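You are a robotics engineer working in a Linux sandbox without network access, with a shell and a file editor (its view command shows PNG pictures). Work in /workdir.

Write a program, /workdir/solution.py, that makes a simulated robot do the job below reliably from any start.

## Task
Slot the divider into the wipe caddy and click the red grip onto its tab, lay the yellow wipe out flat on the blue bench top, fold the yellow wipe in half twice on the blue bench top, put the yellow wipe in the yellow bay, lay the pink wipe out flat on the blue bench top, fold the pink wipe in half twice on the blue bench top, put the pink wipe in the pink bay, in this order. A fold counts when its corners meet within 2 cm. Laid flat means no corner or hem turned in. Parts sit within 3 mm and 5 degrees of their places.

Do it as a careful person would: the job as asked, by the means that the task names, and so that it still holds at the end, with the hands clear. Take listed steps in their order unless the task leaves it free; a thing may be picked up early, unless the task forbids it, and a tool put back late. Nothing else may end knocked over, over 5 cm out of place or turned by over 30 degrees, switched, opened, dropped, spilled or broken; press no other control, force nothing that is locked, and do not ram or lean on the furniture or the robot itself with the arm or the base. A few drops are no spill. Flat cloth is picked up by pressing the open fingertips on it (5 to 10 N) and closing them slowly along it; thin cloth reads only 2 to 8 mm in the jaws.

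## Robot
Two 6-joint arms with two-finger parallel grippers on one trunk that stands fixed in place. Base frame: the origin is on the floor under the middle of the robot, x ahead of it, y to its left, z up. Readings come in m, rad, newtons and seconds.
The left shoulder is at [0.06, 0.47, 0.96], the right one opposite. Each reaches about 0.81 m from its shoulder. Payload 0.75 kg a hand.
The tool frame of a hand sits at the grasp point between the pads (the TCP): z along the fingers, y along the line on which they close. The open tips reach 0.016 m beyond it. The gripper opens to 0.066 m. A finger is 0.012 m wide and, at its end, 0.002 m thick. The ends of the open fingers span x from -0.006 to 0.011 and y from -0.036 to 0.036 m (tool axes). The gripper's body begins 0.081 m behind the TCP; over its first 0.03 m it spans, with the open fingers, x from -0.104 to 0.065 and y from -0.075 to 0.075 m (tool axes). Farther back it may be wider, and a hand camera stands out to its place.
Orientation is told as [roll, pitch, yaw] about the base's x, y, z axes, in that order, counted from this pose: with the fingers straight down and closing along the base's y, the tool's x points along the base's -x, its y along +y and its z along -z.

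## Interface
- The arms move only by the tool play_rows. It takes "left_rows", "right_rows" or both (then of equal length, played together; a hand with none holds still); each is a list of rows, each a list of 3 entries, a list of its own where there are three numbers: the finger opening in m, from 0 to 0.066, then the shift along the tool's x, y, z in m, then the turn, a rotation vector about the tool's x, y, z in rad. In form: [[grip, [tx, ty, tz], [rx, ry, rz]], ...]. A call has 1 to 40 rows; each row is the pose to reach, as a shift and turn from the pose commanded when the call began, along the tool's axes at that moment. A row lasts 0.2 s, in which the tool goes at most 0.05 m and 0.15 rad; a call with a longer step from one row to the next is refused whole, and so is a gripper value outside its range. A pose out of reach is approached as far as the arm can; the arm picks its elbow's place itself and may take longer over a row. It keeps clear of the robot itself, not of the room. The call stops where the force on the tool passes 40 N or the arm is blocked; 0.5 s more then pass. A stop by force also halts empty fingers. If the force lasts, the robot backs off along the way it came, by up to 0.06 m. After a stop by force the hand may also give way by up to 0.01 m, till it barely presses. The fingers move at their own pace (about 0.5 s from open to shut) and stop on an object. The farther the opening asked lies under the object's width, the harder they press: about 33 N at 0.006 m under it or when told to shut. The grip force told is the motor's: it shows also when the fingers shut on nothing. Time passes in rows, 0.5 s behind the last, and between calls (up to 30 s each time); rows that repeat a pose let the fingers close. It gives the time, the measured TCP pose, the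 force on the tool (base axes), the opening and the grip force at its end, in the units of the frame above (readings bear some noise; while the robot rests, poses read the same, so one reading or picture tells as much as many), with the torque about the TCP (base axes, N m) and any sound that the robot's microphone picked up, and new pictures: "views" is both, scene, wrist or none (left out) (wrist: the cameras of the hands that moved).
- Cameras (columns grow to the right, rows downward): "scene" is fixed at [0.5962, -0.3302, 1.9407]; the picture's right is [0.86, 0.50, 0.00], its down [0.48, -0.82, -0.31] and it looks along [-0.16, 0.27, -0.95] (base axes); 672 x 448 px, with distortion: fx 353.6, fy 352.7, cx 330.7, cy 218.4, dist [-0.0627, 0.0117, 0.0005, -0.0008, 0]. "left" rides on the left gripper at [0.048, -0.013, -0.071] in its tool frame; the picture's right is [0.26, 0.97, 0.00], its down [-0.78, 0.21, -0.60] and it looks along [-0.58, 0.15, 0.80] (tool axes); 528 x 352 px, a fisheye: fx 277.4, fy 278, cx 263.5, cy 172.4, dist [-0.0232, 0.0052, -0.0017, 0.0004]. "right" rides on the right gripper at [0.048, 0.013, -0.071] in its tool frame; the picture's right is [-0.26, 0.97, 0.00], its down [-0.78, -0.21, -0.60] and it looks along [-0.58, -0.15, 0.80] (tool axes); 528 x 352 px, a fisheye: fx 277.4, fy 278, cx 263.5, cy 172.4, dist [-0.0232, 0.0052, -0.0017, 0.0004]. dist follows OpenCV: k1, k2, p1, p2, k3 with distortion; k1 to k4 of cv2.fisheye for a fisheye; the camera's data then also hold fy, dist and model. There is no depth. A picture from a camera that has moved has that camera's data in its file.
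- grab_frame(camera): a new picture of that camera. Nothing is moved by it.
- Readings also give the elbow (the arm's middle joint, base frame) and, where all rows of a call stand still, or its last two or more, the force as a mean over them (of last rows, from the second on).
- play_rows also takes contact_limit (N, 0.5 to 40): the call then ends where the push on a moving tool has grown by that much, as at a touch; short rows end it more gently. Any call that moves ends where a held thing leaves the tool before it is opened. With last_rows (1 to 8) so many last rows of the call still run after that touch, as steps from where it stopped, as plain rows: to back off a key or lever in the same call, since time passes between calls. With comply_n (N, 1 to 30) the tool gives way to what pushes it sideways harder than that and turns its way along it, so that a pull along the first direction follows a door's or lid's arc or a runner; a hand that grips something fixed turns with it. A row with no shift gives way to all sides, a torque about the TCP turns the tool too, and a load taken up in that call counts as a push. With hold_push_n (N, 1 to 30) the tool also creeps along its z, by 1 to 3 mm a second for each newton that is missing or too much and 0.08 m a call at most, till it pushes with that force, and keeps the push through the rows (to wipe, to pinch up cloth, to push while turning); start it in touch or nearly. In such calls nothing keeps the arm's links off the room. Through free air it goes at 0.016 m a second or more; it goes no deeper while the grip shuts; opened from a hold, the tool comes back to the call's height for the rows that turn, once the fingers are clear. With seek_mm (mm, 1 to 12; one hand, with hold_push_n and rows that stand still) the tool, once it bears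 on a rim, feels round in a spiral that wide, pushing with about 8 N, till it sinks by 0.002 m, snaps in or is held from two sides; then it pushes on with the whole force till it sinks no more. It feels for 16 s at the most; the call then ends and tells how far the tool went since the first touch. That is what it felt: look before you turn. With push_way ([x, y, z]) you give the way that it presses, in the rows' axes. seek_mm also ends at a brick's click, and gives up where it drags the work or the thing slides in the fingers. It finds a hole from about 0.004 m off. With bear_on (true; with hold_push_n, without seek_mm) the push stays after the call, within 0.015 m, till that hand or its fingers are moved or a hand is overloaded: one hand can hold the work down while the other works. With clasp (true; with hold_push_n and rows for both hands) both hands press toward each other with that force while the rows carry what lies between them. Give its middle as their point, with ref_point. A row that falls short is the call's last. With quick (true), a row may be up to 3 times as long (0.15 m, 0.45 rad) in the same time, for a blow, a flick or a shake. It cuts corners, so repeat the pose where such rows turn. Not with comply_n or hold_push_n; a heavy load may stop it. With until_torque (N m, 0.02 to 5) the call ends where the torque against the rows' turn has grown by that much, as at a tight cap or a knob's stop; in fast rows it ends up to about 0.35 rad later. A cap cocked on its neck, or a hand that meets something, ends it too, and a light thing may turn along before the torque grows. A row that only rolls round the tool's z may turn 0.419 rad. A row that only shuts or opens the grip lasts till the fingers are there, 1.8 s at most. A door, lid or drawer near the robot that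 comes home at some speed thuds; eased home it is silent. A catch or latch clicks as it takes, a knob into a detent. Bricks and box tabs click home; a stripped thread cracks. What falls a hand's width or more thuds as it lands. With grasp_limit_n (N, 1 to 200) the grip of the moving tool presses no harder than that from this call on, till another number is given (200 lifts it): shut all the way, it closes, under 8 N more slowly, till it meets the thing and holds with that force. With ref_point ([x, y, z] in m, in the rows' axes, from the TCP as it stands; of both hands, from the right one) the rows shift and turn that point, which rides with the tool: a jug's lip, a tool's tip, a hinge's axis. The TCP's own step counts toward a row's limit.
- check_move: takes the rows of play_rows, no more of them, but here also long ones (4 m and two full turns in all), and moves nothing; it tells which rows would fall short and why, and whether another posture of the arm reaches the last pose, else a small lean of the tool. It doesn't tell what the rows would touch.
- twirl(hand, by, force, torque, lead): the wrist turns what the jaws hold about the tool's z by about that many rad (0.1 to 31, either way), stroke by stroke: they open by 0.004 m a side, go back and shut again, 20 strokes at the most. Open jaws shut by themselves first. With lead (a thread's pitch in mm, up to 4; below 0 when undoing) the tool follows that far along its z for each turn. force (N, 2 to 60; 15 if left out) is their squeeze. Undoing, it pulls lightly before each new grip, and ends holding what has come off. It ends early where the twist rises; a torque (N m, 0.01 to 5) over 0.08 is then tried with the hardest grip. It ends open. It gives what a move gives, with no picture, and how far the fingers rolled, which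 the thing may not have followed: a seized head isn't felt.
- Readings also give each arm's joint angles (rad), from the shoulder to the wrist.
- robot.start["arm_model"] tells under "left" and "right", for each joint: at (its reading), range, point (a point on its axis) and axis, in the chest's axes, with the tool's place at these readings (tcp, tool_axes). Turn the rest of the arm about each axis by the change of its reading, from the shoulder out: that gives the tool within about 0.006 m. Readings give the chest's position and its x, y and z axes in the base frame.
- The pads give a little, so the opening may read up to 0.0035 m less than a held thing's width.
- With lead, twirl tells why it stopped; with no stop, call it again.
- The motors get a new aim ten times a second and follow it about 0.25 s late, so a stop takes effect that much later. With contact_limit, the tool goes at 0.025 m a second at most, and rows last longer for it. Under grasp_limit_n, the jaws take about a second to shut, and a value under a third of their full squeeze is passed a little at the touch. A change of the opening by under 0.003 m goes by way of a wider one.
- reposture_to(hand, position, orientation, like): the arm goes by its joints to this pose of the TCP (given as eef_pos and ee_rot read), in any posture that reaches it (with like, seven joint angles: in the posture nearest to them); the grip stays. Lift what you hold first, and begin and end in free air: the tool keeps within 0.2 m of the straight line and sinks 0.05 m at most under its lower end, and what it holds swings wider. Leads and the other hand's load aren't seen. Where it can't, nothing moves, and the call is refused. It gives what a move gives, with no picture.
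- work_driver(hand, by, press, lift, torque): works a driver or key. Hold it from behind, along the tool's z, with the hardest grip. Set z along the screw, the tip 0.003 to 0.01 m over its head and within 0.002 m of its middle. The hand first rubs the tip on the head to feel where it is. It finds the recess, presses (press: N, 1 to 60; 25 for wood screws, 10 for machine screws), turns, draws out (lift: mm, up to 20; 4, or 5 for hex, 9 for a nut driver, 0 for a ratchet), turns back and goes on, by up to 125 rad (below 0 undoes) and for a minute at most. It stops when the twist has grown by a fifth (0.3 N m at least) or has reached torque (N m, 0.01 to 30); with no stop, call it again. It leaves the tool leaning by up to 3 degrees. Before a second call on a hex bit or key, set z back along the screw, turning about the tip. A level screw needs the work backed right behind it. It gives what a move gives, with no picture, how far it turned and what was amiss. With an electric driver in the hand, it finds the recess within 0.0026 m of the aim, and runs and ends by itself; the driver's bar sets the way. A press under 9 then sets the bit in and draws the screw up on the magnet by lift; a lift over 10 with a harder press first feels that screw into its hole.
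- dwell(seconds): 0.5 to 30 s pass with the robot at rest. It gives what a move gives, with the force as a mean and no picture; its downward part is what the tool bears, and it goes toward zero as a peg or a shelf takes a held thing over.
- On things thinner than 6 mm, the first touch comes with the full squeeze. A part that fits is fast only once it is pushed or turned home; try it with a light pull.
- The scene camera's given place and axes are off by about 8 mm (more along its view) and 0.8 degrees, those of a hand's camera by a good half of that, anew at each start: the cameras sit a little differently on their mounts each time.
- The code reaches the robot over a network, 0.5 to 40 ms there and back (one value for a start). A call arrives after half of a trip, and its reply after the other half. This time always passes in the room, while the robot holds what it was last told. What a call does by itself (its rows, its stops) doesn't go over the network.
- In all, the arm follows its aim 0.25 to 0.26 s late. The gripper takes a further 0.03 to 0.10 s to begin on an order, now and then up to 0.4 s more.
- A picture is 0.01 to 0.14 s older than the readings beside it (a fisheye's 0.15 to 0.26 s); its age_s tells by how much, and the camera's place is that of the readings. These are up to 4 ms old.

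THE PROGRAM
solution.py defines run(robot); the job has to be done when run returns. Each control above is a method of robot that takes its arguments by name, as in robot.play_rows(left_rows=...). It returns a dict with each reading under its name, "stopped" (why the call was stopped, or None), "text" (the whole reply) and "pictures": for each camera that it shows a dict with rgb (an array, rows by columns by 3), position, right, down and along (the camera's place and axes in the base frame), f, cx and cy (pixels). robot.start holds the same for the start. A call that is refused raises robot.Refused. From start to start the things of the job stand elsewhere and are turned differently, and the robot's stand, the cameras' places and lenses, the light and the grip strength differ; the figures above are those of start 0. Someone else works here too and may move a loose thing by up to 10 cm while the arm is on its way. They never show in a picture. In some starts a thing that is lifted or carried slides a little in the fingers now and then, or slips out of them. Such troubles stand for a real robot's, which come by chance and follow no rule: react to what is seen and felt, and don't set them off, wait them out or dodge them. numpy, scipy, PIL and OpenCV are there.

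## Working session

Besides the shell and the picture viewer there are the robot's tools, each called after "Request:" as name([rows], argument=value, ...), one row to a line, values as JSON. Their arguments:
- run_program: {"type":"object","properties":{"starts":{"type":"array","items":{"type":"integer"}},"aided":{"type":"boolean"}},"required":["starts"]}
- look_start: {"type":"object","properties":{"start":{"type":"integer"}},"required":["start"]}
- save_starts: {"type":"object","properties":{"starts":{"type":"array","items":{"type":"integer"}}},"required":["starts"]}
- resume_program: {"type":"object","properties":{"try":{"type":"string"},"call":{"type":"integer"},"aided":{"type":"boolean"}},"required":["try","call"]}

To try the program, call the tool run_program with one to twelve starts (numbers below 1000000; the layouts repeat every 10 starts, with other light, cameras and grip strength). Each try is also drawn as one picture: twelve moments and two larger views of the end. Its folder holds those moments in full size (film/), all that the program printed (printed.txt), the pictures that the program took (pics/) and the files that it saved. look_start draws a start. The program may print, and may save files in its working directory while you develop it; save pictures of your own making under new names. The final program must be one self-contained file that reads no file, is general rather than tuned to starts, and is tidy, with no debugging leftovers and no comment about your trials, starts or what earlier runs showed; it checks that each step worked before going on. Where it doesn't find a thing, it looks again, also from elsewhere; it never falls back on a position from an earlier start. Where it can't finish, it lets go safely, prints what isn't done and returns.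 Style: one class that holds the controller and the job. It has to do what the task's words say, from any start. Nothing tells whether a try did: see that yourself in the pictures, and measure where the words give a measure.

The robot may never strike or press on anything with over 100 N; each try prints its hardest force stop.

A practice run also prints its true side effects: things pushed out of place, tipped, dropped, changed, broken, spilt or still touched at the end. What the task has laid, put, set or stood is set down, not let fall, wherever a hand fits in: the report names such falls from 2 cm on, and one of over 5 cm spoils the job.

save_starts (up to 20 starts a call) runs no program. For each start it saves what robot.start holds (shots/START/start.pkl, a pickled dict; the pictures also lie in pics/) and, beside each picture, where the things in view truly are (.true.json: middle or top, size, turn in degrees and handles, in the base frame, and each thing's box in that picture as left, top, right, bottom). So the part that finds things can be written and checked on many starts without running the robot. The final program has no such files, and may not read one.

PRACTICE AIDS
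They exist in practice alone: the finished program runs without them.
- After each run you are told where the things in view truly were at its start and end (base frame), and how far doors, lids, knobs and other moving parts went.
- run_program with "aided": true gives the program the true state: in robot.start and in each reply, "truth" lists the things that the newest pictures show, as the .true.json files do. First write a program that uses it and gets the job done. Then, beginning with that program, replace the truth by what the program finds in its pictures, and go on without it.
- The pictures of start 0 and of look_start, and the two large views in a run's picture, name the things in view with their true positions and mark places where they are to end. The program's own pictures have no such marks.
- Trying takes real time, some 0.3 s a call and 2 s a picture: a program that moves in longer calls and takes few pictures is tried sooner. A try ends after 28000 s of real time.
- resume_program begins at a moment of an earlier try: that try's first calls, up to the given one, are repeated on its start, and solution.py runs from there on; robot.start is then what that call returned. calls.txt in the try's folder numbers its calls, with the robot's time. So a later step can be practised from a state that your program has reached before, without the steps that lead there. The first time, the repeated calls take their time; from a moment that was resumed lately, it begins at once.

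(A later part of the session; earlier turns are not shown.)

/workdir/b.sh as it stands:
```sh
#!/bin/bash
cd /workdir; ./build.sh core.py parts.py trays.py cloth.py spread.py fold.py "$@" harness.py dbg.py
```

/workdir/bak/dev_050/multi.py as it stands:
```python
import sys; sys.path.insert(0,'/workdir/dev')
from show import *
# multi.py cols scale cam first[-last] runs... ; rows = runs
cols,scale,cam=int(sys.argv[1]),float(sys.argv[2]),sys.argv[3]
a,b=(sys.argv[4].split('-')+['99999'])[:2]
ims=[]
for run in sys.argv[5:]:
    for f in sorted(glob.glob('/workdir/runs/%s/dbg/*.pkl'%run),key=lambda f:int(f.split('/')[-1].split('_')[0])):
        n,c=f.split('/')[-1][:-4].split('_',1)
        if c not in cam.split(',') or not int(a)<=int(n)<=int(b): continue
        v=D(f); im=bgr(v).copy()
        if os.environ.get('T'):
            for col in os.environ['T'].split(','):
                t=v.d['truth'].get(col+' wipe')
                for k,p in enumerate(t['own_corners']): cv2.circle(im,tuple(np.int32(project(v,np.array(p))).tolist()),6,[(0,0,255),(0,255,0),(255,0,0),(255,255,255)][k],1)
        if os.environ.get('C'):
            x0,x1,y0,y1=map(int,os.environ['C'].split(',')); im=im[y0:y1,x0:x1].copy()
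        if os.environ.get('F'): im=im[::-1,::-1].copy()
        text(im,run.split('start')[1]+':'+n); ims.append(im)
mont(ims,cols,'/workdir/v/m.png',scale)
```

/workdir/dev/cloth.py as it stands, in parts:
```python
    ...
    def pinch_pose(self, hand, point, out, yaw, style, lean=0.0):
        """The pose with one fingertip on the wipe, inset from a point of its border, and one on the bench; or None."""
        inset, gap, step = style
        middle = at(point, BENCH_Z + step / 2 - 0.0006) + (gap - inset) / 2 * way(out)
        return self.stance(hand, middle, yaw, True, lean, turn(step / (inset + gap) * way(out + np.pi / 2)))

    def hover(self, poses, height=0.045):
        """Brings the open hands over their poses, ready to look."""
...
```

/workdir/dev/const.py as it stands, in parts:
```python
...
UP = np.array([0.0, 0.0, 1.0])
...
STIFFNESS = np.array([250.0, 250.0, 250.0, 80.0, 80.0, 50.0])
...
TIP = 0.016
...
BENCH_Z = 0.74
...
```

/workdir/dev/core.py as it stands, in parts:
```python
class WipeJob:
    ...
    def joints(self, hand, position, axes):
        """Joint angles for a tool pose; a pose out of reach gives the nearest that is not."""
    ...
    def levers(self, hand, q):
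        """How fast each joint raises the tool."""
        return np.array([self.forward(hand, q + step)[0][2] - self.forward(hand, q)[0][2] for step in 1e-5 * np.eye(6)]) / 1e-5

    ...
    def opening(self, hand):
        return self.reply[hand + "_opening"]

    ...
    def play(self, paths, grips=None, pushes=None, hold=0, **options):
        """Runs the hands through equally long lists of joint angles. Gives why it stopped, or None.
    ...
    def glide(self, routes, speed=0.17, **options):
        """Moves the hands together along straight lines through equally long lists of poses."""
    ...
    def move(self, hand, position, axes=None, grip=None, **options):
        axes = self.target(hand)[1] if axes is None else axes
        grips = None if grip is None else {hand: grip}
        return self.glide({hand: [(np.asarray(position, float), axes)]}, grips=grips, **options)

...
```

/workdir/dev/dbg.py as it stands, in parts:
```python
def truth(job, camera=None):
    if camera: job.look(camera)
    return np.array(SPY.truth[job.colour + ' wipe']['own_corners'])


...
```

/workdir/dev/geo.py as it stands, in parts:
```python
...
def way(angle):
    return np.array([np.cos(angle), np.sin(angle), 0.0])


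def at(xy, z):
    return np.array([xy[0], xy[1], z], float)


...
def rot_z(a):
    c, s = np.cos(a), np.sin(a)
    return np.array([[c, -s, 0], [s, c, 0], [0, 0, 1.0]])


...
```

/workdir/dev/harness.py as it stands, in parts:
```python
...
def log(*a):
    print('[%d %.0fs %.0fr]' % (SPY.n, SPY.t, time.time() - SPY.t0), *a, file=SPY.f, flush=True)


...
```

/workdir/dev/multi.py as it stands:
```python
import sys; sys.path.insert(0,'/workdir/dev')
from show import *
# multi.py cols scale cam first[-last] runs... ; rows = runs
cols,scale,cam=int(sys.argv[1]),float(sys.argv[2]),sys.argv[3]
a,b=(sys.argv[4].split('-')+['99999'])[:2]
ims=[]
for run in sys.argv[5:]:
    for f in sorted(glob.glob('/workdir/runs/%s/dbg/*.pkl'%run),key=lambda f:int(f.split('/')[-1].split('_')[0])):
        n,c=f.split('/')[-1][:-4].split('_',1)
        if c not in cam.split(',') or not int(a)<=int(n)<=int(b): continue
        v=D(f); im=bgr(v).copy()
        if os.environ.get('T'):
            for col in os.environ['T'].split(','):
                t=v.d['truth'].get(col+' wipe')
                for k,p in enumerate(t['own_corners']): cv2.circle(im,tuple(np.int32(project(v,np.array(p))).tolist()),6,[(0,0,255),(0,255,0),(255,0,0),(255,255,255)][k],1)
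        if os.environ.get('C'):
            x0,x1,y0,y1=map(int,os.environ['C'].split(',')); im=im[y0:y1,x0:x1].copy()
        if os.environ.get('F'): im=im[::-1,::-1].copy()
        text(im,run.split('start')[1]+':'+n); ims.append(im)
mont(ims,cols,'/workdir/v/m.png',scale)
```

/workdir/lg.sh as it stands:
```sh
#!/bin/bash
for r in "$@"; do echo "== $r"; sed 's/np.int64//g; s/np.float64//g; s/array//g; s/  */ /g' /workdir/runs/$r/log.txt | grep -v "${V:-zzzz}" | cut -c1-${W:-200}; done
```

View /workdir/v/m.png

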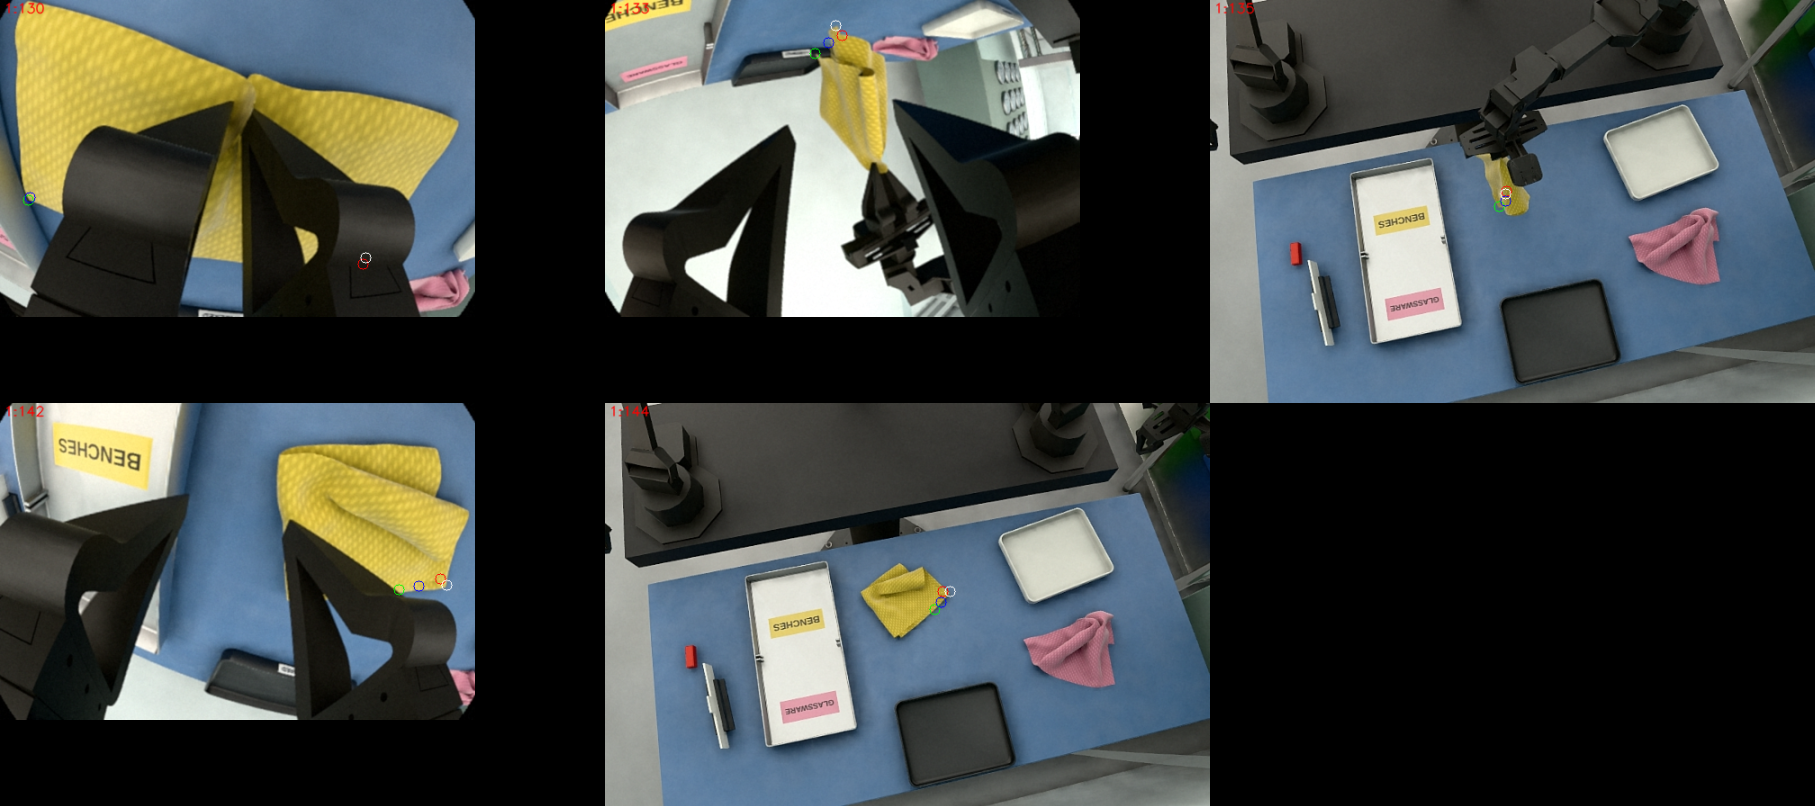

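```bash
cd /workdir; cat >> dev/expt.py <<'E'


def study(self, hand, point, out, yaw, style, push=7.0, slide=1.0, shots=(2, 4, 6), lift=0.04, lean=0.0):
    pose = self.pinch_pose(hand, point, out, yaw, style, lean)
    position, axes = pose; width = style[0] + style[1]
    self.hover({hand: pose}, 0.03)
    self.glide({hand: [(position + 0.02 * UP, axes), pose]}, grips={hand: width}, pushes={hand: 2.0}, speed=0.06, hold=1)
    high = self.pose(hand)[0][2] - position[2]
    pushes = {hand: push - high / np.sum(self.levers(hand, self.goal[hand]) ** 2 / STIFFNESS)}
    self.play({hand: [self.goal[hand]]}, pushes=pushes, hold=2)
    def tell(name):
        C = truth(self, hand); p, R = self.pose(hand); tip = p + TIP * R[:, 2]
        k = np.argsort(np.linalg.norm(C - tip, axis=1))[:2]; k.sort()
        log(name, 'open %.1f' % (1000 * self.opening(hand)), 'tip', (1000 * (tip - at(point, BENCH_Z)) @ rot_z(out)).round(1), 'corners (out, along, z)', (1000 * (C[k] - at(tip, BENCH_Z)) @ rot_z(out)).round().astype(int).tolist())
    tell('down')
    last = 0
    for k in shots:
        steps = np.arange(last + 1, k + 1) / 6; last = k
        self.play({hand: [self.joints(hand, position - t * slide * width / 2 * way(out), axes) for t in steps]}, grips={hand: width * (1 - steps)}, pushes=pushes, hold=2)
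        tell('shut %d' % k)
    self.move(hand, position - (slide * width / 2 + 0.3 * lift) * way(out) + lift * UP, speed=0.06, hold=2)
    tell('up')
E
./b.sh expt.py; cat > cmd.txt <<'E'
C=truth(job,'scene')
p=np.array([C[3][0]-0.03, C[3][1]+0.002, BENCH_Z])
study(job,'left',p,np.pi/2,0.0,(0.025,0.008,0.004))
E
```

```text
(no output)
```

Request:
resume_program(try="057_start1", call=122, aided=true)

```text
start 1: the program ran to its end; ended at 239 s after 14 calls; force stops 0; side effects: wp pink tub was pushed out of place; wp yellow is still touched; picture: runs/060_start1/film.png
truly, at the start (base frame, m): divider middle [0.543, -0.45, 0.779], turned 6.0 degrees; red grip middle [0.417, -0.503, 0.751], turned -1.0 degrees; yellow wipe middle [0.339, 0.402, 0.763], its own corners [[0.313, 0.513, 0.745], [0.333, 0.418, 0.745], [0.443, 0.306, 0.77], [0.256, 0.418, 0.745]], 28% lying open; blue bench top top [0.51, 0.05, 0.74], turned -90.0 degrees; yellow bay top [0.355, -0.25, 0.744], turned -90.0 degrees; pink wipe middle [0.567, 0.41, 0.758], its own corners [[0.59, 0.487, 0.741], [0.525, 0.414, 0.741], [0.534, 0.272, 0.744], [0.682, 0.458, 0.741]], 32% lying open; pink bay top [0.555, -0.25, 0.744], turned -90.0 degrees; wipe caddy middle [0.455, -0.25, 0.76], turned -90.0 degrees; white wash tray middle [0.343, 0.409, 0.752], turned -81.0 degrees; black wash tray middle [0.498, 0.059, 0.752], turned -142.0 degrees
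truly, at the end (base frame, m): divider middle [0.543, -0.45, 0.779], turned 6.0 degrees; red grip middle [0.417, -0.503, 0.751], turned -1.0 degrees; yellow wipe middle [0.425, 0.002, 0.747], its own corners [[0.489, 0.114, 0.793], [0.5, -0.139, 0.746], [0.5, -0.14, 0.741], [0.467, 0.127, 0.769]], 47% lying open; blue bench top top [0.51, 0.05, 0.74], turned -90.0 degrees; yellow bay top [0.355, -0.25, 0.744], turned -90.0 degrees; pink wipe middle [0.567, 0.41, 0.758], its own corners [[0.59, 0.487, 0.741], [0.525, 0.414, 0.741], [0.534, 0.272, 0.744], [0.682, 0.458, 0.741]], 32% lying open; pink bay top [0.555, -0.25, 0.744], turned -90.0 degrees; black wash tray middle [0.709, 0.058, 0.752], turned -90.0 degrees; white wash tray middle [0.343, 0.409, 0.752], turned -81.0 degrees; wipe caddy middle [0.455, -0.25, 0.76], turned -90.0 degrees; divider rest middle [0.543, -0.45, 0.752], turned 6.0 degrees
```

```bash
cd /workdir; R=$(ls runs | tail -1); V='trays\|CHECK\|resumed' W=220 ./lg.sh $R; C=130,400,0,220 T=yellow python3 dev/multi.py 5 1.4 left,right 124 $R
```

```text
== 060_start1
[128 233s 19r] down open 32.5 tip [-8.8 3.1 -0.5] corners (out, along, z) [[3, -36, 10], [7, -33, 4]]
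[130 234s 27r] shut 2 open 23.5 tip [-4.7 2.6 -1.4] corners (out, along, z) [[4, -36, 11], [9, -33, 4]]
[132 236s 36r] shut 4 open 10.9 tip [-15. -1.6 -0.8] corners (out, along, z) [[8, -33, 12], [12, -28, 2]]
[134 237s 46r] shut 6 open 2.4 tip [-19.8 -2.9 -0.4] corners (out, along, z) [[10, -32, 20], [14, -16, 1]]
[136 239s 57r] up open 2.3 tip [-34.7 0.9 34.7] corners (out, along, z) [[0, -36, 53], [13, -14, 29]]
```

View /workdir/v/m.png

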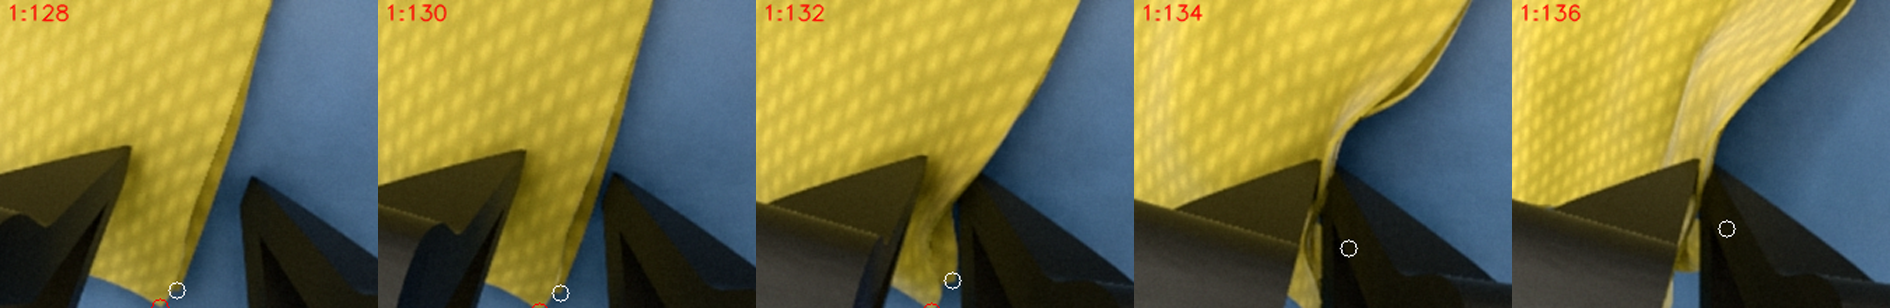

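```bash
cd /workdir; cat b.sh; wc -l dev/*.py; cat dev/const.py dev/cloth.py
```

```text
#!/bin/bash
cd /workdir; ./build.sh core.py parts.py trays.py cloth.py spread.py fold.py "$@" harness.py dbg.py
    31 dev/base.py
   131 dev/cloth.py
    73 dev/cloth_old.py
    78 dev/const.py
   402 dev/core.py
    60 dev/dbg.py
    56 dev/exp1.py
   123 dev/exp10.py
    82 dev/exp11.py
    50 dev/exp2.py
    25 dev/exp3.py
    34 dev/exp4.py
    25 dev/exp5.py
     9 dev/exp6.py
     8 dev/exp7.py
    38 dev/exp8.py
    31 dev/exp9.py
   118 dev/expb.py
    62 dev/expf.py
    21 dev/expp.py
    52 dev/expt.py
    77 dev/fold.py
   109 dev/geo.py
    93 dev/harness.py
    20 dev/multi.py
     6 dev/off.py
   135 dev/parts.py
     7 dev/pl.py
    73 dev/pvis.py
    49 dev/shape.py
    23 dev/sheet.py
    32 dev/show.py
   195 dev/spread.py
   156 dev/spread_old.py
    38 dev/t_cam.py
    12 dev/t_err.py
    28 dev/t_err2.py
    20 dev/t_err3.py
    27 dev/t_err4.py
    15 dev/t_far.py
    39 dev/t_finger.py
    17 dev/t_k.py
    20 dev/t_lag.py
    14 dev/t_span.py
    21 dev/t_tray.py
    18 dev/tools.py
   109 dev/trays.py
   310 dev/vis.py
  3172 total
"""Fits a divider and its grip into a wipe caddy, then spreads, folds and stows two wipes.

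The arms first calibrate themselves on the bench and the caddy. From then on all poses are
true poses in the base frame, in metres and radians.
"""
from contextlib import suppress
from itertools import product
from types import SimpleNamespace

import cv2
import numpy as np
from scipy import ndimage
from scipy.optimize import least_squares
from scipy.spatial import KDTree
from scipy.spatial.transform import Rotation

HANDS = ("left", "right")
SIDE = {"left": 1, "right": -1}
OTHER = {"left": "right", "right": "left"}
TRIES = 4
UP = np.array([0.0, 0.0, 1.0])
DOWN = np.diag([-1.0, 1.0, -1.0])

# The arms. Joints: base, shoulder, elbow, forearm roll, wrist, tool roll.
REACH_MARGIN = 0.02
SAG = np.array([0.0, 0.015, 0.010, 0.0, 0.001, 0.0])
STICTION = np.array([0.003, 0.009, 0.008, 0.0015, 0.002, 0.004])
STIFFNESS = np.array([250.0, 250.0, 250.0, 80.0, 80.0, 50.0])
OPEN = 0.066
TIP = 0.016
FINGER_MIDDLE = 0.0027
# Straight edges of a finger (tool axes, y from its pad): one end, the other end, the way out.
FINGER_EDGES = np.array([[[-0.0021, 0.0, TIP], [-0.0146, 0.0034, -0.019], [-1, -1, 0]],
                         [[0.0075, 0.0, TIP], [-0.0021, 0.0, TIP], [0, -1, 1]],
                         [[0.0075, 0.0022, TIP], [0.0116, 0.0108, -0.004], [1, 1, 0]]])
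# Balls that cover a gripper (tool axes): x, y, z and radius.
HAND_BALLS = np.array([[0.002, -0.01, 0.0, 0.011], [0.002, 0.01, 0.0, 0.011], [0, -0.015, -0.024, 0.018],
                       [0, 0.015, -0.024, 0.018], [0, -0.03, -0.055, 0.025], [0, 0.03, -0.055, 0.025],
                       [0, -0.05, -0.09, 0.032], [0, 0.05, -0.09, 0.032], [-0.08, 0, -0.105, 0.034],
                       [0.042, 0, -0.085, 0.034], [0, 0, -0.145, 0.045], [0, 0, -0.2, 0.045]])
PLATFORM_X, PLATFORM_Z = 0.16, 0.83
NEAREST = 0.28

# The things. The caddy's own x runs from the yellow bay to the pink one.
BENCH_Z = 0.74
BENCH_SIZE = (0.59, 1.29)
CADDY_SIZE = (0.40, 0.20)
CADDY_FLOOR = BENCH_Z + 0.004
CADDY_RIM = BENCH_Z + 0.04
LABEL_SIZE = (0.05, 0.13)
LABEL_X = {"yellow": -0.07, "pink": 0.13}
BAY_X = {"yellow": -0.10, "pink": 0.10}
REST_SIZE = (0.12, 0.044)
REST_SEAT = BENCH_Z + 0.006
GRIP_SIZE = (0.05, 0.018, 0.022)
DIVIDER_HEIGHT, TAB_HEIGHT = 0.048, 0.018
# The boxes of the two parts: middle and size, from the middle of the part's lower side.
DIVIDER = np.array([[[0, 0, DIVIDER_HEIGHT / 2], [0.192, 0.004, DIVIDER_HEIGHT]],
                    [[0, 0, DIVIDER_HEIGHT + TAB_HEIGHT / 2], [0.036, 0.004, TAB_HEIGHT]]])
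GRIP = np.array([[[0, 0, GRIP_SIZE[2] / 2], GRIP_SIZE]])
GRIP_SEAT = CADDY_FLOOR + 0.052
GRIP_TOP = GRIP_SEAT + GRIP_SIZE[2]
TRAY_SIZE = (0.24, 0.19)
TRAY_RIM = BENCH_Z + 0.025
OVERHANG = 0.008
WIPE = 0.29
WIPE_THICKNESS = 0.0022
PINCH_PUSH = 7.0
# Pinches across a border: how far the fingertips stand inside and outside it, and the step between them.
HEM = (0.025, 0.008, 0.002)
SPINE = (0.025, 0.012, 0.0045)
# The way of the fingertips that draw a hanging strip over a tray's rim: how far past the rim, and how high.
COMB = ((-0.08, 0.16), (-0.04, 0.133), (0.02, 0.12), (0.06, 0.11), (0.10, 0.08), (0.14, 0.045), (0.19, 0.035))

# The level map onto which pictures are drawn: its corner, its cells and their size.
MAP_CORNER = np.array([0.05, -0.80])
MAP_SHAPE = (450, 850)
CELL = 0.002

    # ------------------------------------------------------------ holding a wipe

    def wipe_mask(self, view, z=BENCH_Z + WIPE_THICKNESS):
        """Where the wipe covers the level map, or None."""
        label = placed(self.caddy, rectangle([LABEL_X[self.colour], 0, 0], *np.add(LABEL_SIZE, 0.03)))
        mask = to_map(view, getattr(view, self.colour), z) & ~map_polygon(label)
        found = blobs(shrunk(grown(mask & map_polygon(outline_of(self.bench, np.add(BENCH_SIZE, 0.1))), 1), 1), 800)
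        return ndimage.binary_fill_holes(found[0]) if found else None

    def wipe_shape(self):
        """The four-sided figure that the wipe makes on the bench, seen with both arms away; or None."""
        self.park()
        mask = self.wipe_mask(self.look("scene"))
        quad = None if mask is None else quad_of(mask)
        report(self, quad)  # dev
        return quad

    def holds(self, *hands):
        return all(self.grip[hand] == 0 and self.opening(hand) > 0.001 for hand in hands)

    def sight_corner(self, hand, corner, ahead, aside):
        """Where a hand's camera sees the corner that is expected at a point.

        The wipe ends there toward the two directions ahead and aside."""
        def border(start, along, across, offsets):
            steps = np.arange(-0.04, 0.04, 0.0005)
            pixels = project(view, start + offsets[:, None, None] * across + steps[:, None] * along)
            cloth, bare = (sample(mask, pixels) > 0.5 for mask in (getattr(view, self.colour), view.blue))
            ends = cloth[:, :-7] & ~cloth[:, 1:-6] & bare[:, 7:]
            found = [steps[np.flatnonzero(line)[-1]] for line in ends if line.any()]
            return np.median(found) if len(found) > 2 else None

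        view, corner = self.look(hand), at(corner, BENCH_Z + WIPE_THICKNESS)
        beyond = border(corner, ahead, aside, np.arange(-0.045, -0.014, 0.003))
        if beyond is None:
            raise RuntimeError("the wipe's corner is not where it was")
        beside = border(corner + beyond * ahead, aside, ahead, np.arange(-0.026, -0.007, 0.002))
        seen = corner + beyond * ahead + (beside or 0.0) * aside
        log('corner', hand, round(1000 * beyond), beside and round(1000 * beside), 'truth', nearest(self, seen))  # dev
        return seen

    def pinch_pose(self, hand, point, out, yaw, style, lean=0.0):
        """The pose with one fingertip on the wipe, inset from a point of its border, and one on the bench; or None."""
        inset, gap, step = style
        middle = at(point, BENCH_Z + step / 2 - 0.0006) + (gap - inset) / 2 * way(out)
        return self.stance(hand, middle, yaw, True, lean, turn(step / (inset + gap) * way(out + np.pi / 2)))

    def hover(self, poses, height=0.045):
        """Brings the open hands over their poses, ready to look."""
        if any(pose is None for pose in poses.values()):
            raise RuntimeError("the wipe is out of reach")
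        self.swing({hand: (position + height * UP, axes) for hand, (position, axes) in poses.items()},
                   grips=dict.fromkeys(poses, OPEN), floor=GRIP_TOP + 0.04)
        for hand in poses:
            self.anchor(hand)

    def pinch(self, poses, width, outs=None):
        """Presses the open fingertips on the wipe, closes them slowly and lifts a little.

        With outs, only the finger that stands toward that heading moves."""
        if any(pose is None for pose in poses.values()):
            raise RuntimeError("the wipe is out of reach")
        self.glide({hand: [(position + 0.03 * UP, axes), (position, axes)] for hand, (position, axes) in poses.items()},
                   grips=dict.fromkeys(poses, width), pushes=dict.fromkeys(poses, 2.0), speed=0.06, hold=1)
        high = {hand: self.pose(hand)[0][2] - poses[hand][0][2] for hand in poses}
        log('down', {h: ((1000 * (self.pose(h)[0] - poses[h][0])).round(1).tolist(), np.arccos(-poses[h][1][2, 2]).round(2)) for h in poses})  # dev
        if max(high.values()) > 0.016:
            raise RuntimeError("the fingers have met something")
        pushes = {hand: PINCH_PUSH - high[hand] / np.sum(self.levers(hand, self.goal[hand]) ** 2 / STIFFNESS) for hand in poses}
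        self.play({hand: [self.goal[hand]] for hand in poses}, pushes=pushes, hold=1)
        steps = np.linspace(0, 1, 7)[1:]
        slides = {hand: width / 2 * way(outs[hand]) if outs else 0.0 for hand in poses}
        self.play({hand: [self.joints(hand, position - t * slides[hand], axes) for t in steps]
                   for hand, (position, axes) in poses.items()},
                  grips=dict.fromkeys(poses, width * (1 - steps)), pushes=pushes, hold=1)
        self.glide({hand: [(position - 1.2 * slides[hand] + 0.015 * UP, axes)] for hand, (position, axes) in poses.items()},
                   speed=0.06, hold=1)
        log('pinched', [self.opening(h) for h in poses])  # dev
        self.check_hold(*poses)

    def check_hold(self, *hands):
        if not self.holds(*hands):
            raise RuntimeError("the wipe is not in the fingers")

    def leaning(self, hand, tip, axes):
        """The pose with the fingertips at a point, leaning from these axes no more than the arm's reach needs."""
        for lean in np.arange(0, 1.0, 0.02):
            leant = turn(lean * way(self.bearing(hand, tip) - np.pi / 2)) @ axes
            if self.reaches(hand, tip - TIP * leant[:, 2], leant, 0.01):
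                return tip - TIP * leant[:, 2], leant
        raise RuntimeError("the %s hand cannot reach" % hand)

    def lead(self, routes, axes, speed=0.1, **options):
        """Takes the wipe through equally long lists of points for the fingertips, each tool with its axes."""
        if self.glide({hand: [self.leaning(hand, tip, axes[hand]) for tip in route] for hand, route in routes.items()},
                      speed=speed, **options):
            raise RuntimeError("the move was stopped")
        self.check_hold(*routes)

    def let_go(self, outs, width=0.04, stroke=0.024):
        """Opens the fingers away from what they hold and lifts them so that it tips over toward these headings."""
        tips, axes = {hand: self.tip(hand) for hand in outs}, {hand: self.target(hand)[1] for hand in outs}
        steps = np.linspace(0, 1, 4)[1:]
        self.play({hand: [self.joints(hand, *self.leaning(hand, tips[hand] + t * width / 2 * way(outs[hand]), axes[hand]))
                          for t in steps] for hand in outs}, grips=dict.fromkeys(outs, 0.003 + width * steps), hold=1)
        self.glide({hand: [self.leaning(hand, tips[hand] + (width / 2 + ahead) * way(outs[hand]) + up * UP, axes[hand])
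                           for ahead, up in ((0.004, 0.008), (stroke, 0.012), (stroke, 0.09))] for hand in outs}, speed=0.06)

    def slip_off(self, hands):
        """Opens leaning fingers and draws them back from what they hold, so that it sinks flat."""
        self.set_grip(dict.fromkeys(hands, 0.022), rows=2, hold=1)
        poses = {hand: self.target(hand) for hand in hands}
        self.glide({hand: [(position - back * unit(axes[:, 2] * [1, 1, 0]) + up * UP, axes) for back, up in P['off']]
                    for hand, (position, axes) in poses.items()}, speed=0.07)

    def put_down(self):
        """Lowers the wipe onto the free part of the bench, if a hand still has it, and takes both hands away."""
        for hand in sorted(HANDS, key=self.holds):
            self.release(hand)

    def release(self, hand):
        tip = self.tip(hand)
        if self.holds(hand) and not self.holds(OTHER[hand]) and tip[2] > BENCH_Z + 0.03:
            middle = self.site + [0.1, 0.04 * SIDE[hand], 0]
            with suppress(RuntimeError):
                self.carry({hand: [np.r_[at(point, z), self.bearing(hand, middle)] for point, z in (
                    (tip, max(tip[2], BENCH_Z + 0.36)), (middle, BENCH_Z + 0.36), (middle, BENCH_Z + 0.03))]})
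        self.set_grip({hand: max(0.03, self.grip[hand])}, rows=2)
        self.move(hand, *self.leaning(hand, at(self.tip(hand), max(self.tip(hand)[2] + 0.03, GRIP_TOP + 0.04)), self.target(hand)[1]))
        self.park([hand])
```

```bash
cd /workdir; cat dev/fold.py dev/expt.py dev/dbg.py dev/harness.py; cat cmd.txt
```

```text
    # ------------------------------------------------------------ folding and stowing a wipe

    def fold_over(self, quad):
        """Lays the near edge of the flat wipe on the far one, a hand beside each corner. Gives the strip's outline."""
        near = {"right": 0, "left": 3}
        across = unit(quad.corners[3] - quad.corners[0])
        back = heading(across) + np.pi / 2

        def pinch_at(hand, corner):
            return self.pinch_pose(hand, corner - SIDE[hand] * P['aside'] * across, back, back - SIDE[hand] * np.pi / 2, HEM, 0.1)

        self.hover({hand: pinch_at(hand, quad.corners[near[hand]]) for hand in HANDS})
        poses = {hand: pinch_at(hand, self.sight_corner(hand, quad.corners[near[hand]], way(back), SIDE[hand] * across))
                 for hand in HANDS}
        self.pinch(poses, HEM[0] + HEM[1], dict.fromkeys(HANDS, back))
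        axes = {hand: poses[hand][1] for hand in HANDS}
        tops = {hand: at(self.tip(hand), BENCH_Z + 0.13) + (min(map(self.tip, HANDS), key=lambda tip: tip[0])[0] - NEAREST) * way(back) for hand in HANDS}
        self.lead({hand: [tops[hand]] for hand in HANDS}, axes, hold=2)
        goals = {hand: tops[hand] - 0.205 * way(back) + SIDE[hand] * P['aside'] * across for hand in HANDS}
        for marks in P['arc']:
            goals = {hand: self.sight_corner(hand, goals[hand], -way(back), SIDE[hand] * across) for hand in HANDS}
            along = unit(goals["left"] - goals["right"])
            ahead = np.cross(along, UP)
            self.lead({hand: [at(goals[hand], BENCH_Z + z) - SIDE[hand] * (P['aside'] - 0.0015) * along - short * ahead for short, z in marks]
                       for hand in HANDS}, {hand: rot_z(heading(along) - heading(across)) @ axes[hand] for hand in HANDS}, speed=0.08, hold=2)
        log('laid', [rel(self, h, truth(self, h))  for h in HANDS], [(1000 * (self.pose(h)[0] - self.target(h)[0])).round() for h in HANDS])  # dev
        self.let_go(dict.fromkeys(HANDS, heading(ahead)))
        for hand in HANDS: self.anchor(hand); self.look(hand)  # dev
        strip = self.wipe_shape()
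        if strip is None or np.abs(strip.sides - [WIPE / 2, WIPE] * 2).max() > 0.02:
            raise RuntimeError("the first fold is not true")
        return strip

    def fold_across(self, strip):
        """Lifts the strip by its middle and lays it down doubled, the fold toward the caddy. Gives the pack's outline.

        Its ends are drawn over the rim of the empty white tray, so that they trail and cannot turn under."""
        middle = at(strip.corners.mean(0), BENCH_Z + 0.0015)
        yaw = heading(strip.corners[2:].mean(0) - strip.corners[:2].mean(0)) - np.pi / 2
        hand, tray = "left", self.trays["white"]
        pose = self.stance(hand, middle, yaw, True)
        self.hover({hand: pose})
        self.pinch({hand: pose}, 0.064)
        square = wrap(tray[2], np.pi / 2)
        ahead = way(square - np.pi / 2)
        rim = at(tray, BENCH_Z) + np.max((outline_of(tray, TRAY_SIZE) - at(tray, BENCH_Z)) @ ahead) * ahead
        axes = {hand: rot_z(square - yaw) @ pose[1]}
        self.lead({hand: [middle + 0.2 * UP, rim - 0.07 * ahead + 0.2 * UP]}, axes, hold=3)
        log('hang', rel(self, hand, truth(self, 'scene')))  # dev
        self.lead({hand: [rim + past * ahead + z * UP for past, z in COMB]}, axes)
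        log('combed', rel(self, hand, truth(self, 'scene')))  # dev
        end = np.array([self.site[0] + 0.075, self.wall + 0.10, BENCH_Z])
        self.lead({hand: [end + [0, 0.05, 0.03], end + [0, 0, 0.008]]}, {hand: rot_z(-yaw) @ pose[1]}, hold=1)
        self.let_go({hand: -np.pi / 2})
        self.anchor(hand); self.look(hand)  # dev
        pack = self.wipe_shape()
        if pack is None or np.abs(pack.sides - WIPE / 2).max() > 0.02:
            raise RuntimeError("the second fold is not true")
        return pack

    def stow(self, pack):
        """Pinches the pack by its fold, draws it over the caddy's rim and lays it in its bay."""
        out = heading(pack.corners[1] - pack.corners[0]) - np.pi / 2
        route = [placed(self.caddy, [BAY_X[self.colour], y, BENCH_Z + z]) for y, z in (
            (0.135, 0.16), (0.07, 0.115), (0.02, 0.10), (-0.025, 0.07), (-0.05, 0.03), (-0.055, 0.012))]
        lean = np.arccos(-self.leaning("right", route[-1], attitude(self.caddy[2]))[1][2, 2])
        pose = self.pinch_pose("right", pack.corners[:2].mean(0), out, out + np.pi / 2, SPINE, lean)
        self.hover({"right": pose})
        self.pinch({"right": pose}, SPINE[0] + SPINE[1], {"right": out})
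        axes = {"right": rot_z(self.caddy[2] - out - np.pi / 2) @ pose[1]}
        self.lead({"right": [self.tip("right") + [0, -0.02, 0.05], self.tip("right") + [0, 0, 0.145], route[0]]}, axes, hold=2)
        self.look('right'); log('hang', pairs(truth(self)))  # dev
        self.lead({"right": route[1:]}, axes, speed=0.08, hold=1)
        self.let_go({"right": self.caddy[2] - np.pi / 2}, 0.02, 0.004)
        self.anchor('right'); self.look('right')  # dev
        self.wipe_shape()


def towel(self, strip, from_spine, width=0.064, look=True, lean=0.0, reach=None):
    yaw = heading(strip.corners[2:].mean(0) - strip.corners[:2].mean(0)) - np.pi / 2
    middle = at(strip.corners[[0, 3]].mean(0), BENCH_Z + 0.0015) + from_spine * way(yaw)
    hand, tray = "left", self.trays["white"]
    pose = self.stance(hand, middle, yaw, True)
    self.hover({hand: pose})
    self.pinch({hand: pose}, width)
    log('gathered', rel(self, hand, truth(self, 'left')))
    square = wrap(tray[2], np.pi / 2)
    ahead = way(square - np.pi / 2)
    rim = at(tray, BENCH_Z) + np.max((outline_of(tray, TRAY_SIZE) - at(tray, BENCH_Z)) @ ahead) * ahead
    axes = {hand: turn(lean * way(square - np.pi / 2)) @ rot_z(square - yaw) @ pose[1]}
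    self.lead({hand: [middle + 0.24 * UP]}, axes, hold=3)
    if look:
        ax = attitude(0.75, 1.1)
        self.swing({'right': (middle + 0.14 * UP + ax @ [0.06, 0.0, -0.22], ax)}, hold=2)
        self.look('right'); self.park(['right'])
    C = truth(self, 'scene'); log('hang', self.opening(hand), rel(self, hand, C), pairs(C))
    drop = self.tip(hand)[2] - C[:, 2].max()
    start = rim - 0.08 * ahead
    side = (C.mean(0) - self.tip(hand))[0] - 0.06
    marks = ((-0.08, drop + 0.035), (-0.04, drop + 0.012), (0.02, drop), (0.06, drop - 0.01), (0.11, drop - 0.045), (0.16, 0.05), (0.21, 0.035))
    self.lead({hand: [start + 0.24 * UP] + [rim + past * ahead + z * UP for past, z in marks]}, axes)
    end = np.array([self.site[0] + 0.075, self.wall + 0.10, BENCH_Z])
    self.lead({hand: [end + [0, 0.04, 0.03], end + [0, 0, 0.012]]}, {hand: rot_z(-yaw) @ pose[1]}, hold=1)
    self.let_go({hand: -np.pi / 2})
    self.anchor(hand); self.look(hand)
    return self.wipe_shape()


def study(self, hand, point, out, yaw, style, push=7.0, slide=1.0, shots=(2, 4, 6), lift=0.04, lean=0.0):
    pose = self.pinch_pose(hand, point, out, yaw, style, lean)
    position, axes = pose; width = style[0] + style[1]
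    self.hover({hand: pose}, 0.03)
    self.glide({hand: [(position + 0.02 * UP, axes), pose]}, grips={hand: width}, pushes={hand: 2.0}, speed=0.06, hold=1)
    high = self.pose(hand)[0][2] - position[2]
    pushes = {hand: push - high / np.sum(self.levers(hand, self.goal[hand]) ** 2 / STIFFNESS)}
    self.play({hand: [self.goal[hand]]}, pushes=pushes, hold=2)
    def tell(name):
        C = truth(self, hand); p, R = self.pose(hand); tip = p + TIP * R[:, 2]
        k = np.argsort(np.linalg.norm(C - tip, axis=1))[:2]; k.sort()
        log(name, 'open %.1f' % (1000 * self.opening(hand)), 'tip', (1000 * (tip - at(point, BENCH_Z)) @ rot_z(out)).round(1), 'corners (out, along, z)', (1000 * (C[k] - at(tip, BENCH_Z)) @ rot_z(out)).round().astype(int).tolist())
    tell('down')
    last = 0
    for k in shots:
        steps = np.arange(last + 1, k + 1) / 6; last = k
        self.play({hand: [self.joints(hand, position - t * slide * width / 2 * way(out), axes) for t in steps]}, grips={hand: width * (1 - steps)}, pushes=pushes, hold=2)
        tell('shut %d' % k)
    self.move(hand, position - (slide * width / 2 + 0.3 * lift) * way(out) + lift * UP, speed=0.06, hold=2)
    tell('up')


def truth(job, camera=None):
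    if camera: job.look(camera)
    return np.array(SPY.truth[job.colour + ' wipe']['own_corners'])


def rel(job, h, C):
    return (1000 * (C - job.tip(h))).round(0).astype(int).tolist()


def nearest(job, p):
    C = truth(job); k = np.argmin(np.linalg.norm((C - p)[:, :2], axis=1))
    return int(k), (1000 * (C[k] - at(p, BENCH_Z))).round(0).astype(int).tolist()


def pairs(C):
    d = C[:, None] - C
    return 'xy %.0f 3d %.0f' % (1000 * np.linalg.norm(d[..., :2], axis=2).max(), 1000 * np.linalg.norm(d, axis=2).max())


def report(job, q):
    C = truth(job); t = SPY.truth[job.colour + ' wipe']; mm = lambda v: (1000 * np.array(v)).round(0).astype(int).tolist()
    log('STATE', job.colour, mm(C - [0, 0, BENCH_Z]), 'open', t['lies_open'], 'top', mm(t['top_z'] - BENCH_Z), 'sides', mm(np.linalg.norm(C - np.roll(C, 1, 0), axis=1)), pairs(C))
    log('QUAD', None if q is None else (mm(q.corners[:, :2]), 'sides', mm(q.sides), 'gaps', mm(q.gaps), 'bends', mm(q.bends)))
    if SPY.t > SPY.start['time'] + 0.5: checkpoint(job, 'shape')


def part_truth(boxes):
    return SPY.truth['red grip' if boxes is GRIP else 'divider']


def part_error(pose, boxes):
    t = part_truth(boxes)
    return (1000 * (at(pose, 0) - at(t['centre'], 0)) @ rot_z(pose[2]))[:2].round(1), np.degrees(wrap(pose[2] - np.radians(t['yaw']), np.pi)).round(1)


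def show(job, boxes, name):
    job.look('right'); t = part_truth(boxes)
    p, R = job.pose('right')
    log(name, t['centre'], t['yaw'], t['tilt'], t['foot_top_z'], 'tool err', (1000 * (p - job.target('right')[0])).round(1), job.opening('right'))


P = dict(aside=0.03, arc=(((0.135, 0.10), (0.085, 0.068)), ((0.044, 0.04), (0.012, 0.02))), off=((0.02, 0.008), (0.025, 0.07)))


def begin(job):
    if job.caddy is None:
        for h in HANDS: job.anchor(h)
        log('steady', job.calibrate()); checkpoint(job, 'calibrated')


def run(robot):
    job = start_job(robot, WipeJob)
    for k in ('homes', 'inward'): job.__dict__.setdefault(k, {})
    start = int(os.getcwd().split('start')[-1].split('_')[0])
    try:
        exec(open('/workdir/cmd.txt').read(), {**globals(), 'job': job, 'start': start})
    except Exception:
        import traceback; log(traceback.format_exc())


# ================================================================ development harness
import os, pickle, time, json
np.set_printoptions(precision=4, suppress=True, linewidth=220)


class Spy:
    def __init__(self, robot):
        self._r, self.start, self.Refused, self.n, self.truth, self.t = robot, robot.start, robot.Refused, 0, {}, 0
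        self.f = open('log.txt', 'w'); self.job = None; self.t0 = time.time()
        self.note(robot.start)

    def note(self, reply):
        for t in reply.get('truth') or []:
            self.truth[t['name']] = t
        self.t = reply.get('time', self.t)

    def __getattr__(self, name):
        def call(**kw):
            try:
                reply = getattr(self._r, name)(**kw)
            except self.Refused as e:
                log('REFUSED', name, e); raise
            self.n += 1
            self.note(reply)
            open('texts.txt', 'a').write('## %d %s\n%s\n' % (self.n, name, reply['text']))
            if reply.get('stopped'):
                log('STOP', reply['stopped'])
            extra = [l for l in reply['text'].split('\n') if not l.startswith(('time', 'left_', 'right_', 'left joints', 'right joints', 'chest', 'taken', 'stopped', 'stops so'))]
            if extra: log('TEXT', extra)
            return reply
        return call


def log(*a):
    print('[%d %.0fs %.0fr]' % (SPY.n, SPY.t, time.time() - SPY.t0), *a, file=SPY.f, flush=True)


def mark_of(reply):
    return ','.join('%.4f' % v for v in [*reply['left_eef_pos'], *reply['right_eef_pos'], reply['time']])


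def checkpoint(job, name):
    state = {k: v for k, v in job.__dict__.items() if k not in ('robot', 'reply') and not callable(v)}
    pickle.dump((SPY.n, state), open('ck_%d.pkl' % SPY.n, 'wb'))
    open('/workdir/cks.txt', 'a').write('%s/ck_%d.pkl %s\n' % (os.getcwd(), SPY.n, mark_of(job.reply)))
    log('CHECKPOINT', name)


def keep(name, thing):
    os.makedirs('dbg', exist_ok=True)
    pickle.dump(thing, open('dbg/%03d_%s.pkl' % (SPY.n, name), 'wb'))


def start_job(robot, cls):
    global SPY
    SPY = Spy(robot)
    if 'arm_model' in robot.start and robot.start['time'] < 0.01:
        job = cls(SPY)
    else:
        job = cls.__new__(cls)
        words = open('/workdir/resume.txt').read().split()
        mine = np.array(mark_of(robot.start).split(','), float)
        known = [l.split() for l in open('/workdir/cks.txt')]
        known = [(np.abs((np.array(m.split(','), float) - mine) * ([1] * 6 + [0.01])).max(), p) for p, m in known]
        if known and min(known)[0] < 0.002: words = [min(known)[1]]
        log('resumed', words, min(known, default=None))
        n, state = pickle.load(open(words[0], 'rb'))
        job.__dict__.update(state); job.robot, job.reply = SPY, robot.start; SPY.n = n
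        job.__dict__.setdefault('trays', {}); job.__dict__.setdefault('snapped', False)
        if len(words) > 1:
            SPY.n = int(words[1])
            for h in HANDS:
                job.goal[h], job.lag[h], job.push[h] = job.read_joints(h) + job.offset[h], SAG.copy(), 0.0
                job.grip[h] = job.opening(h) if job.opening(h) > 0.009 else 0.0
                job.anchor(h)
    look = job.look
    def logged_look(camera):
        view = look(camera)
        keep(camera, dict(lens=view.lens, place=view.place, axes=view.axes, truth=dict(SPY.truth), caddy=job.caddy, bench=job.bench,
                          pose={h: job.pose(h) for h in HANDS}, opening={h: job.opening(h) for h in HANDS}))
        return view
    job.look = logged_look
    play = job.play
    def logged_play(paths, *a, **k):
        r = play(paths, *a, **k)
        with open('plays.pkl', 'ab') as f:
            for h in paths:
                pickle.dump((SPY.n, h, job.read_joints(h), job.goal[h] - job.offset[h] - job.lag[h], job.goal[h] - job.offset[h], job.reply[h + '_wrist_force'], job.reply[h + '_moment'], k.get('hold', 0), r), f)
        return r
    job.play = logged_play
    return job
C=truth(job,'scene')
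p=np.array([C[3][0]-0.03, C[3][1]+0.002, BENCH_Z])
study(job,'left',p,np.pi/2,0.0,(0.025,0.008,0.004))
```

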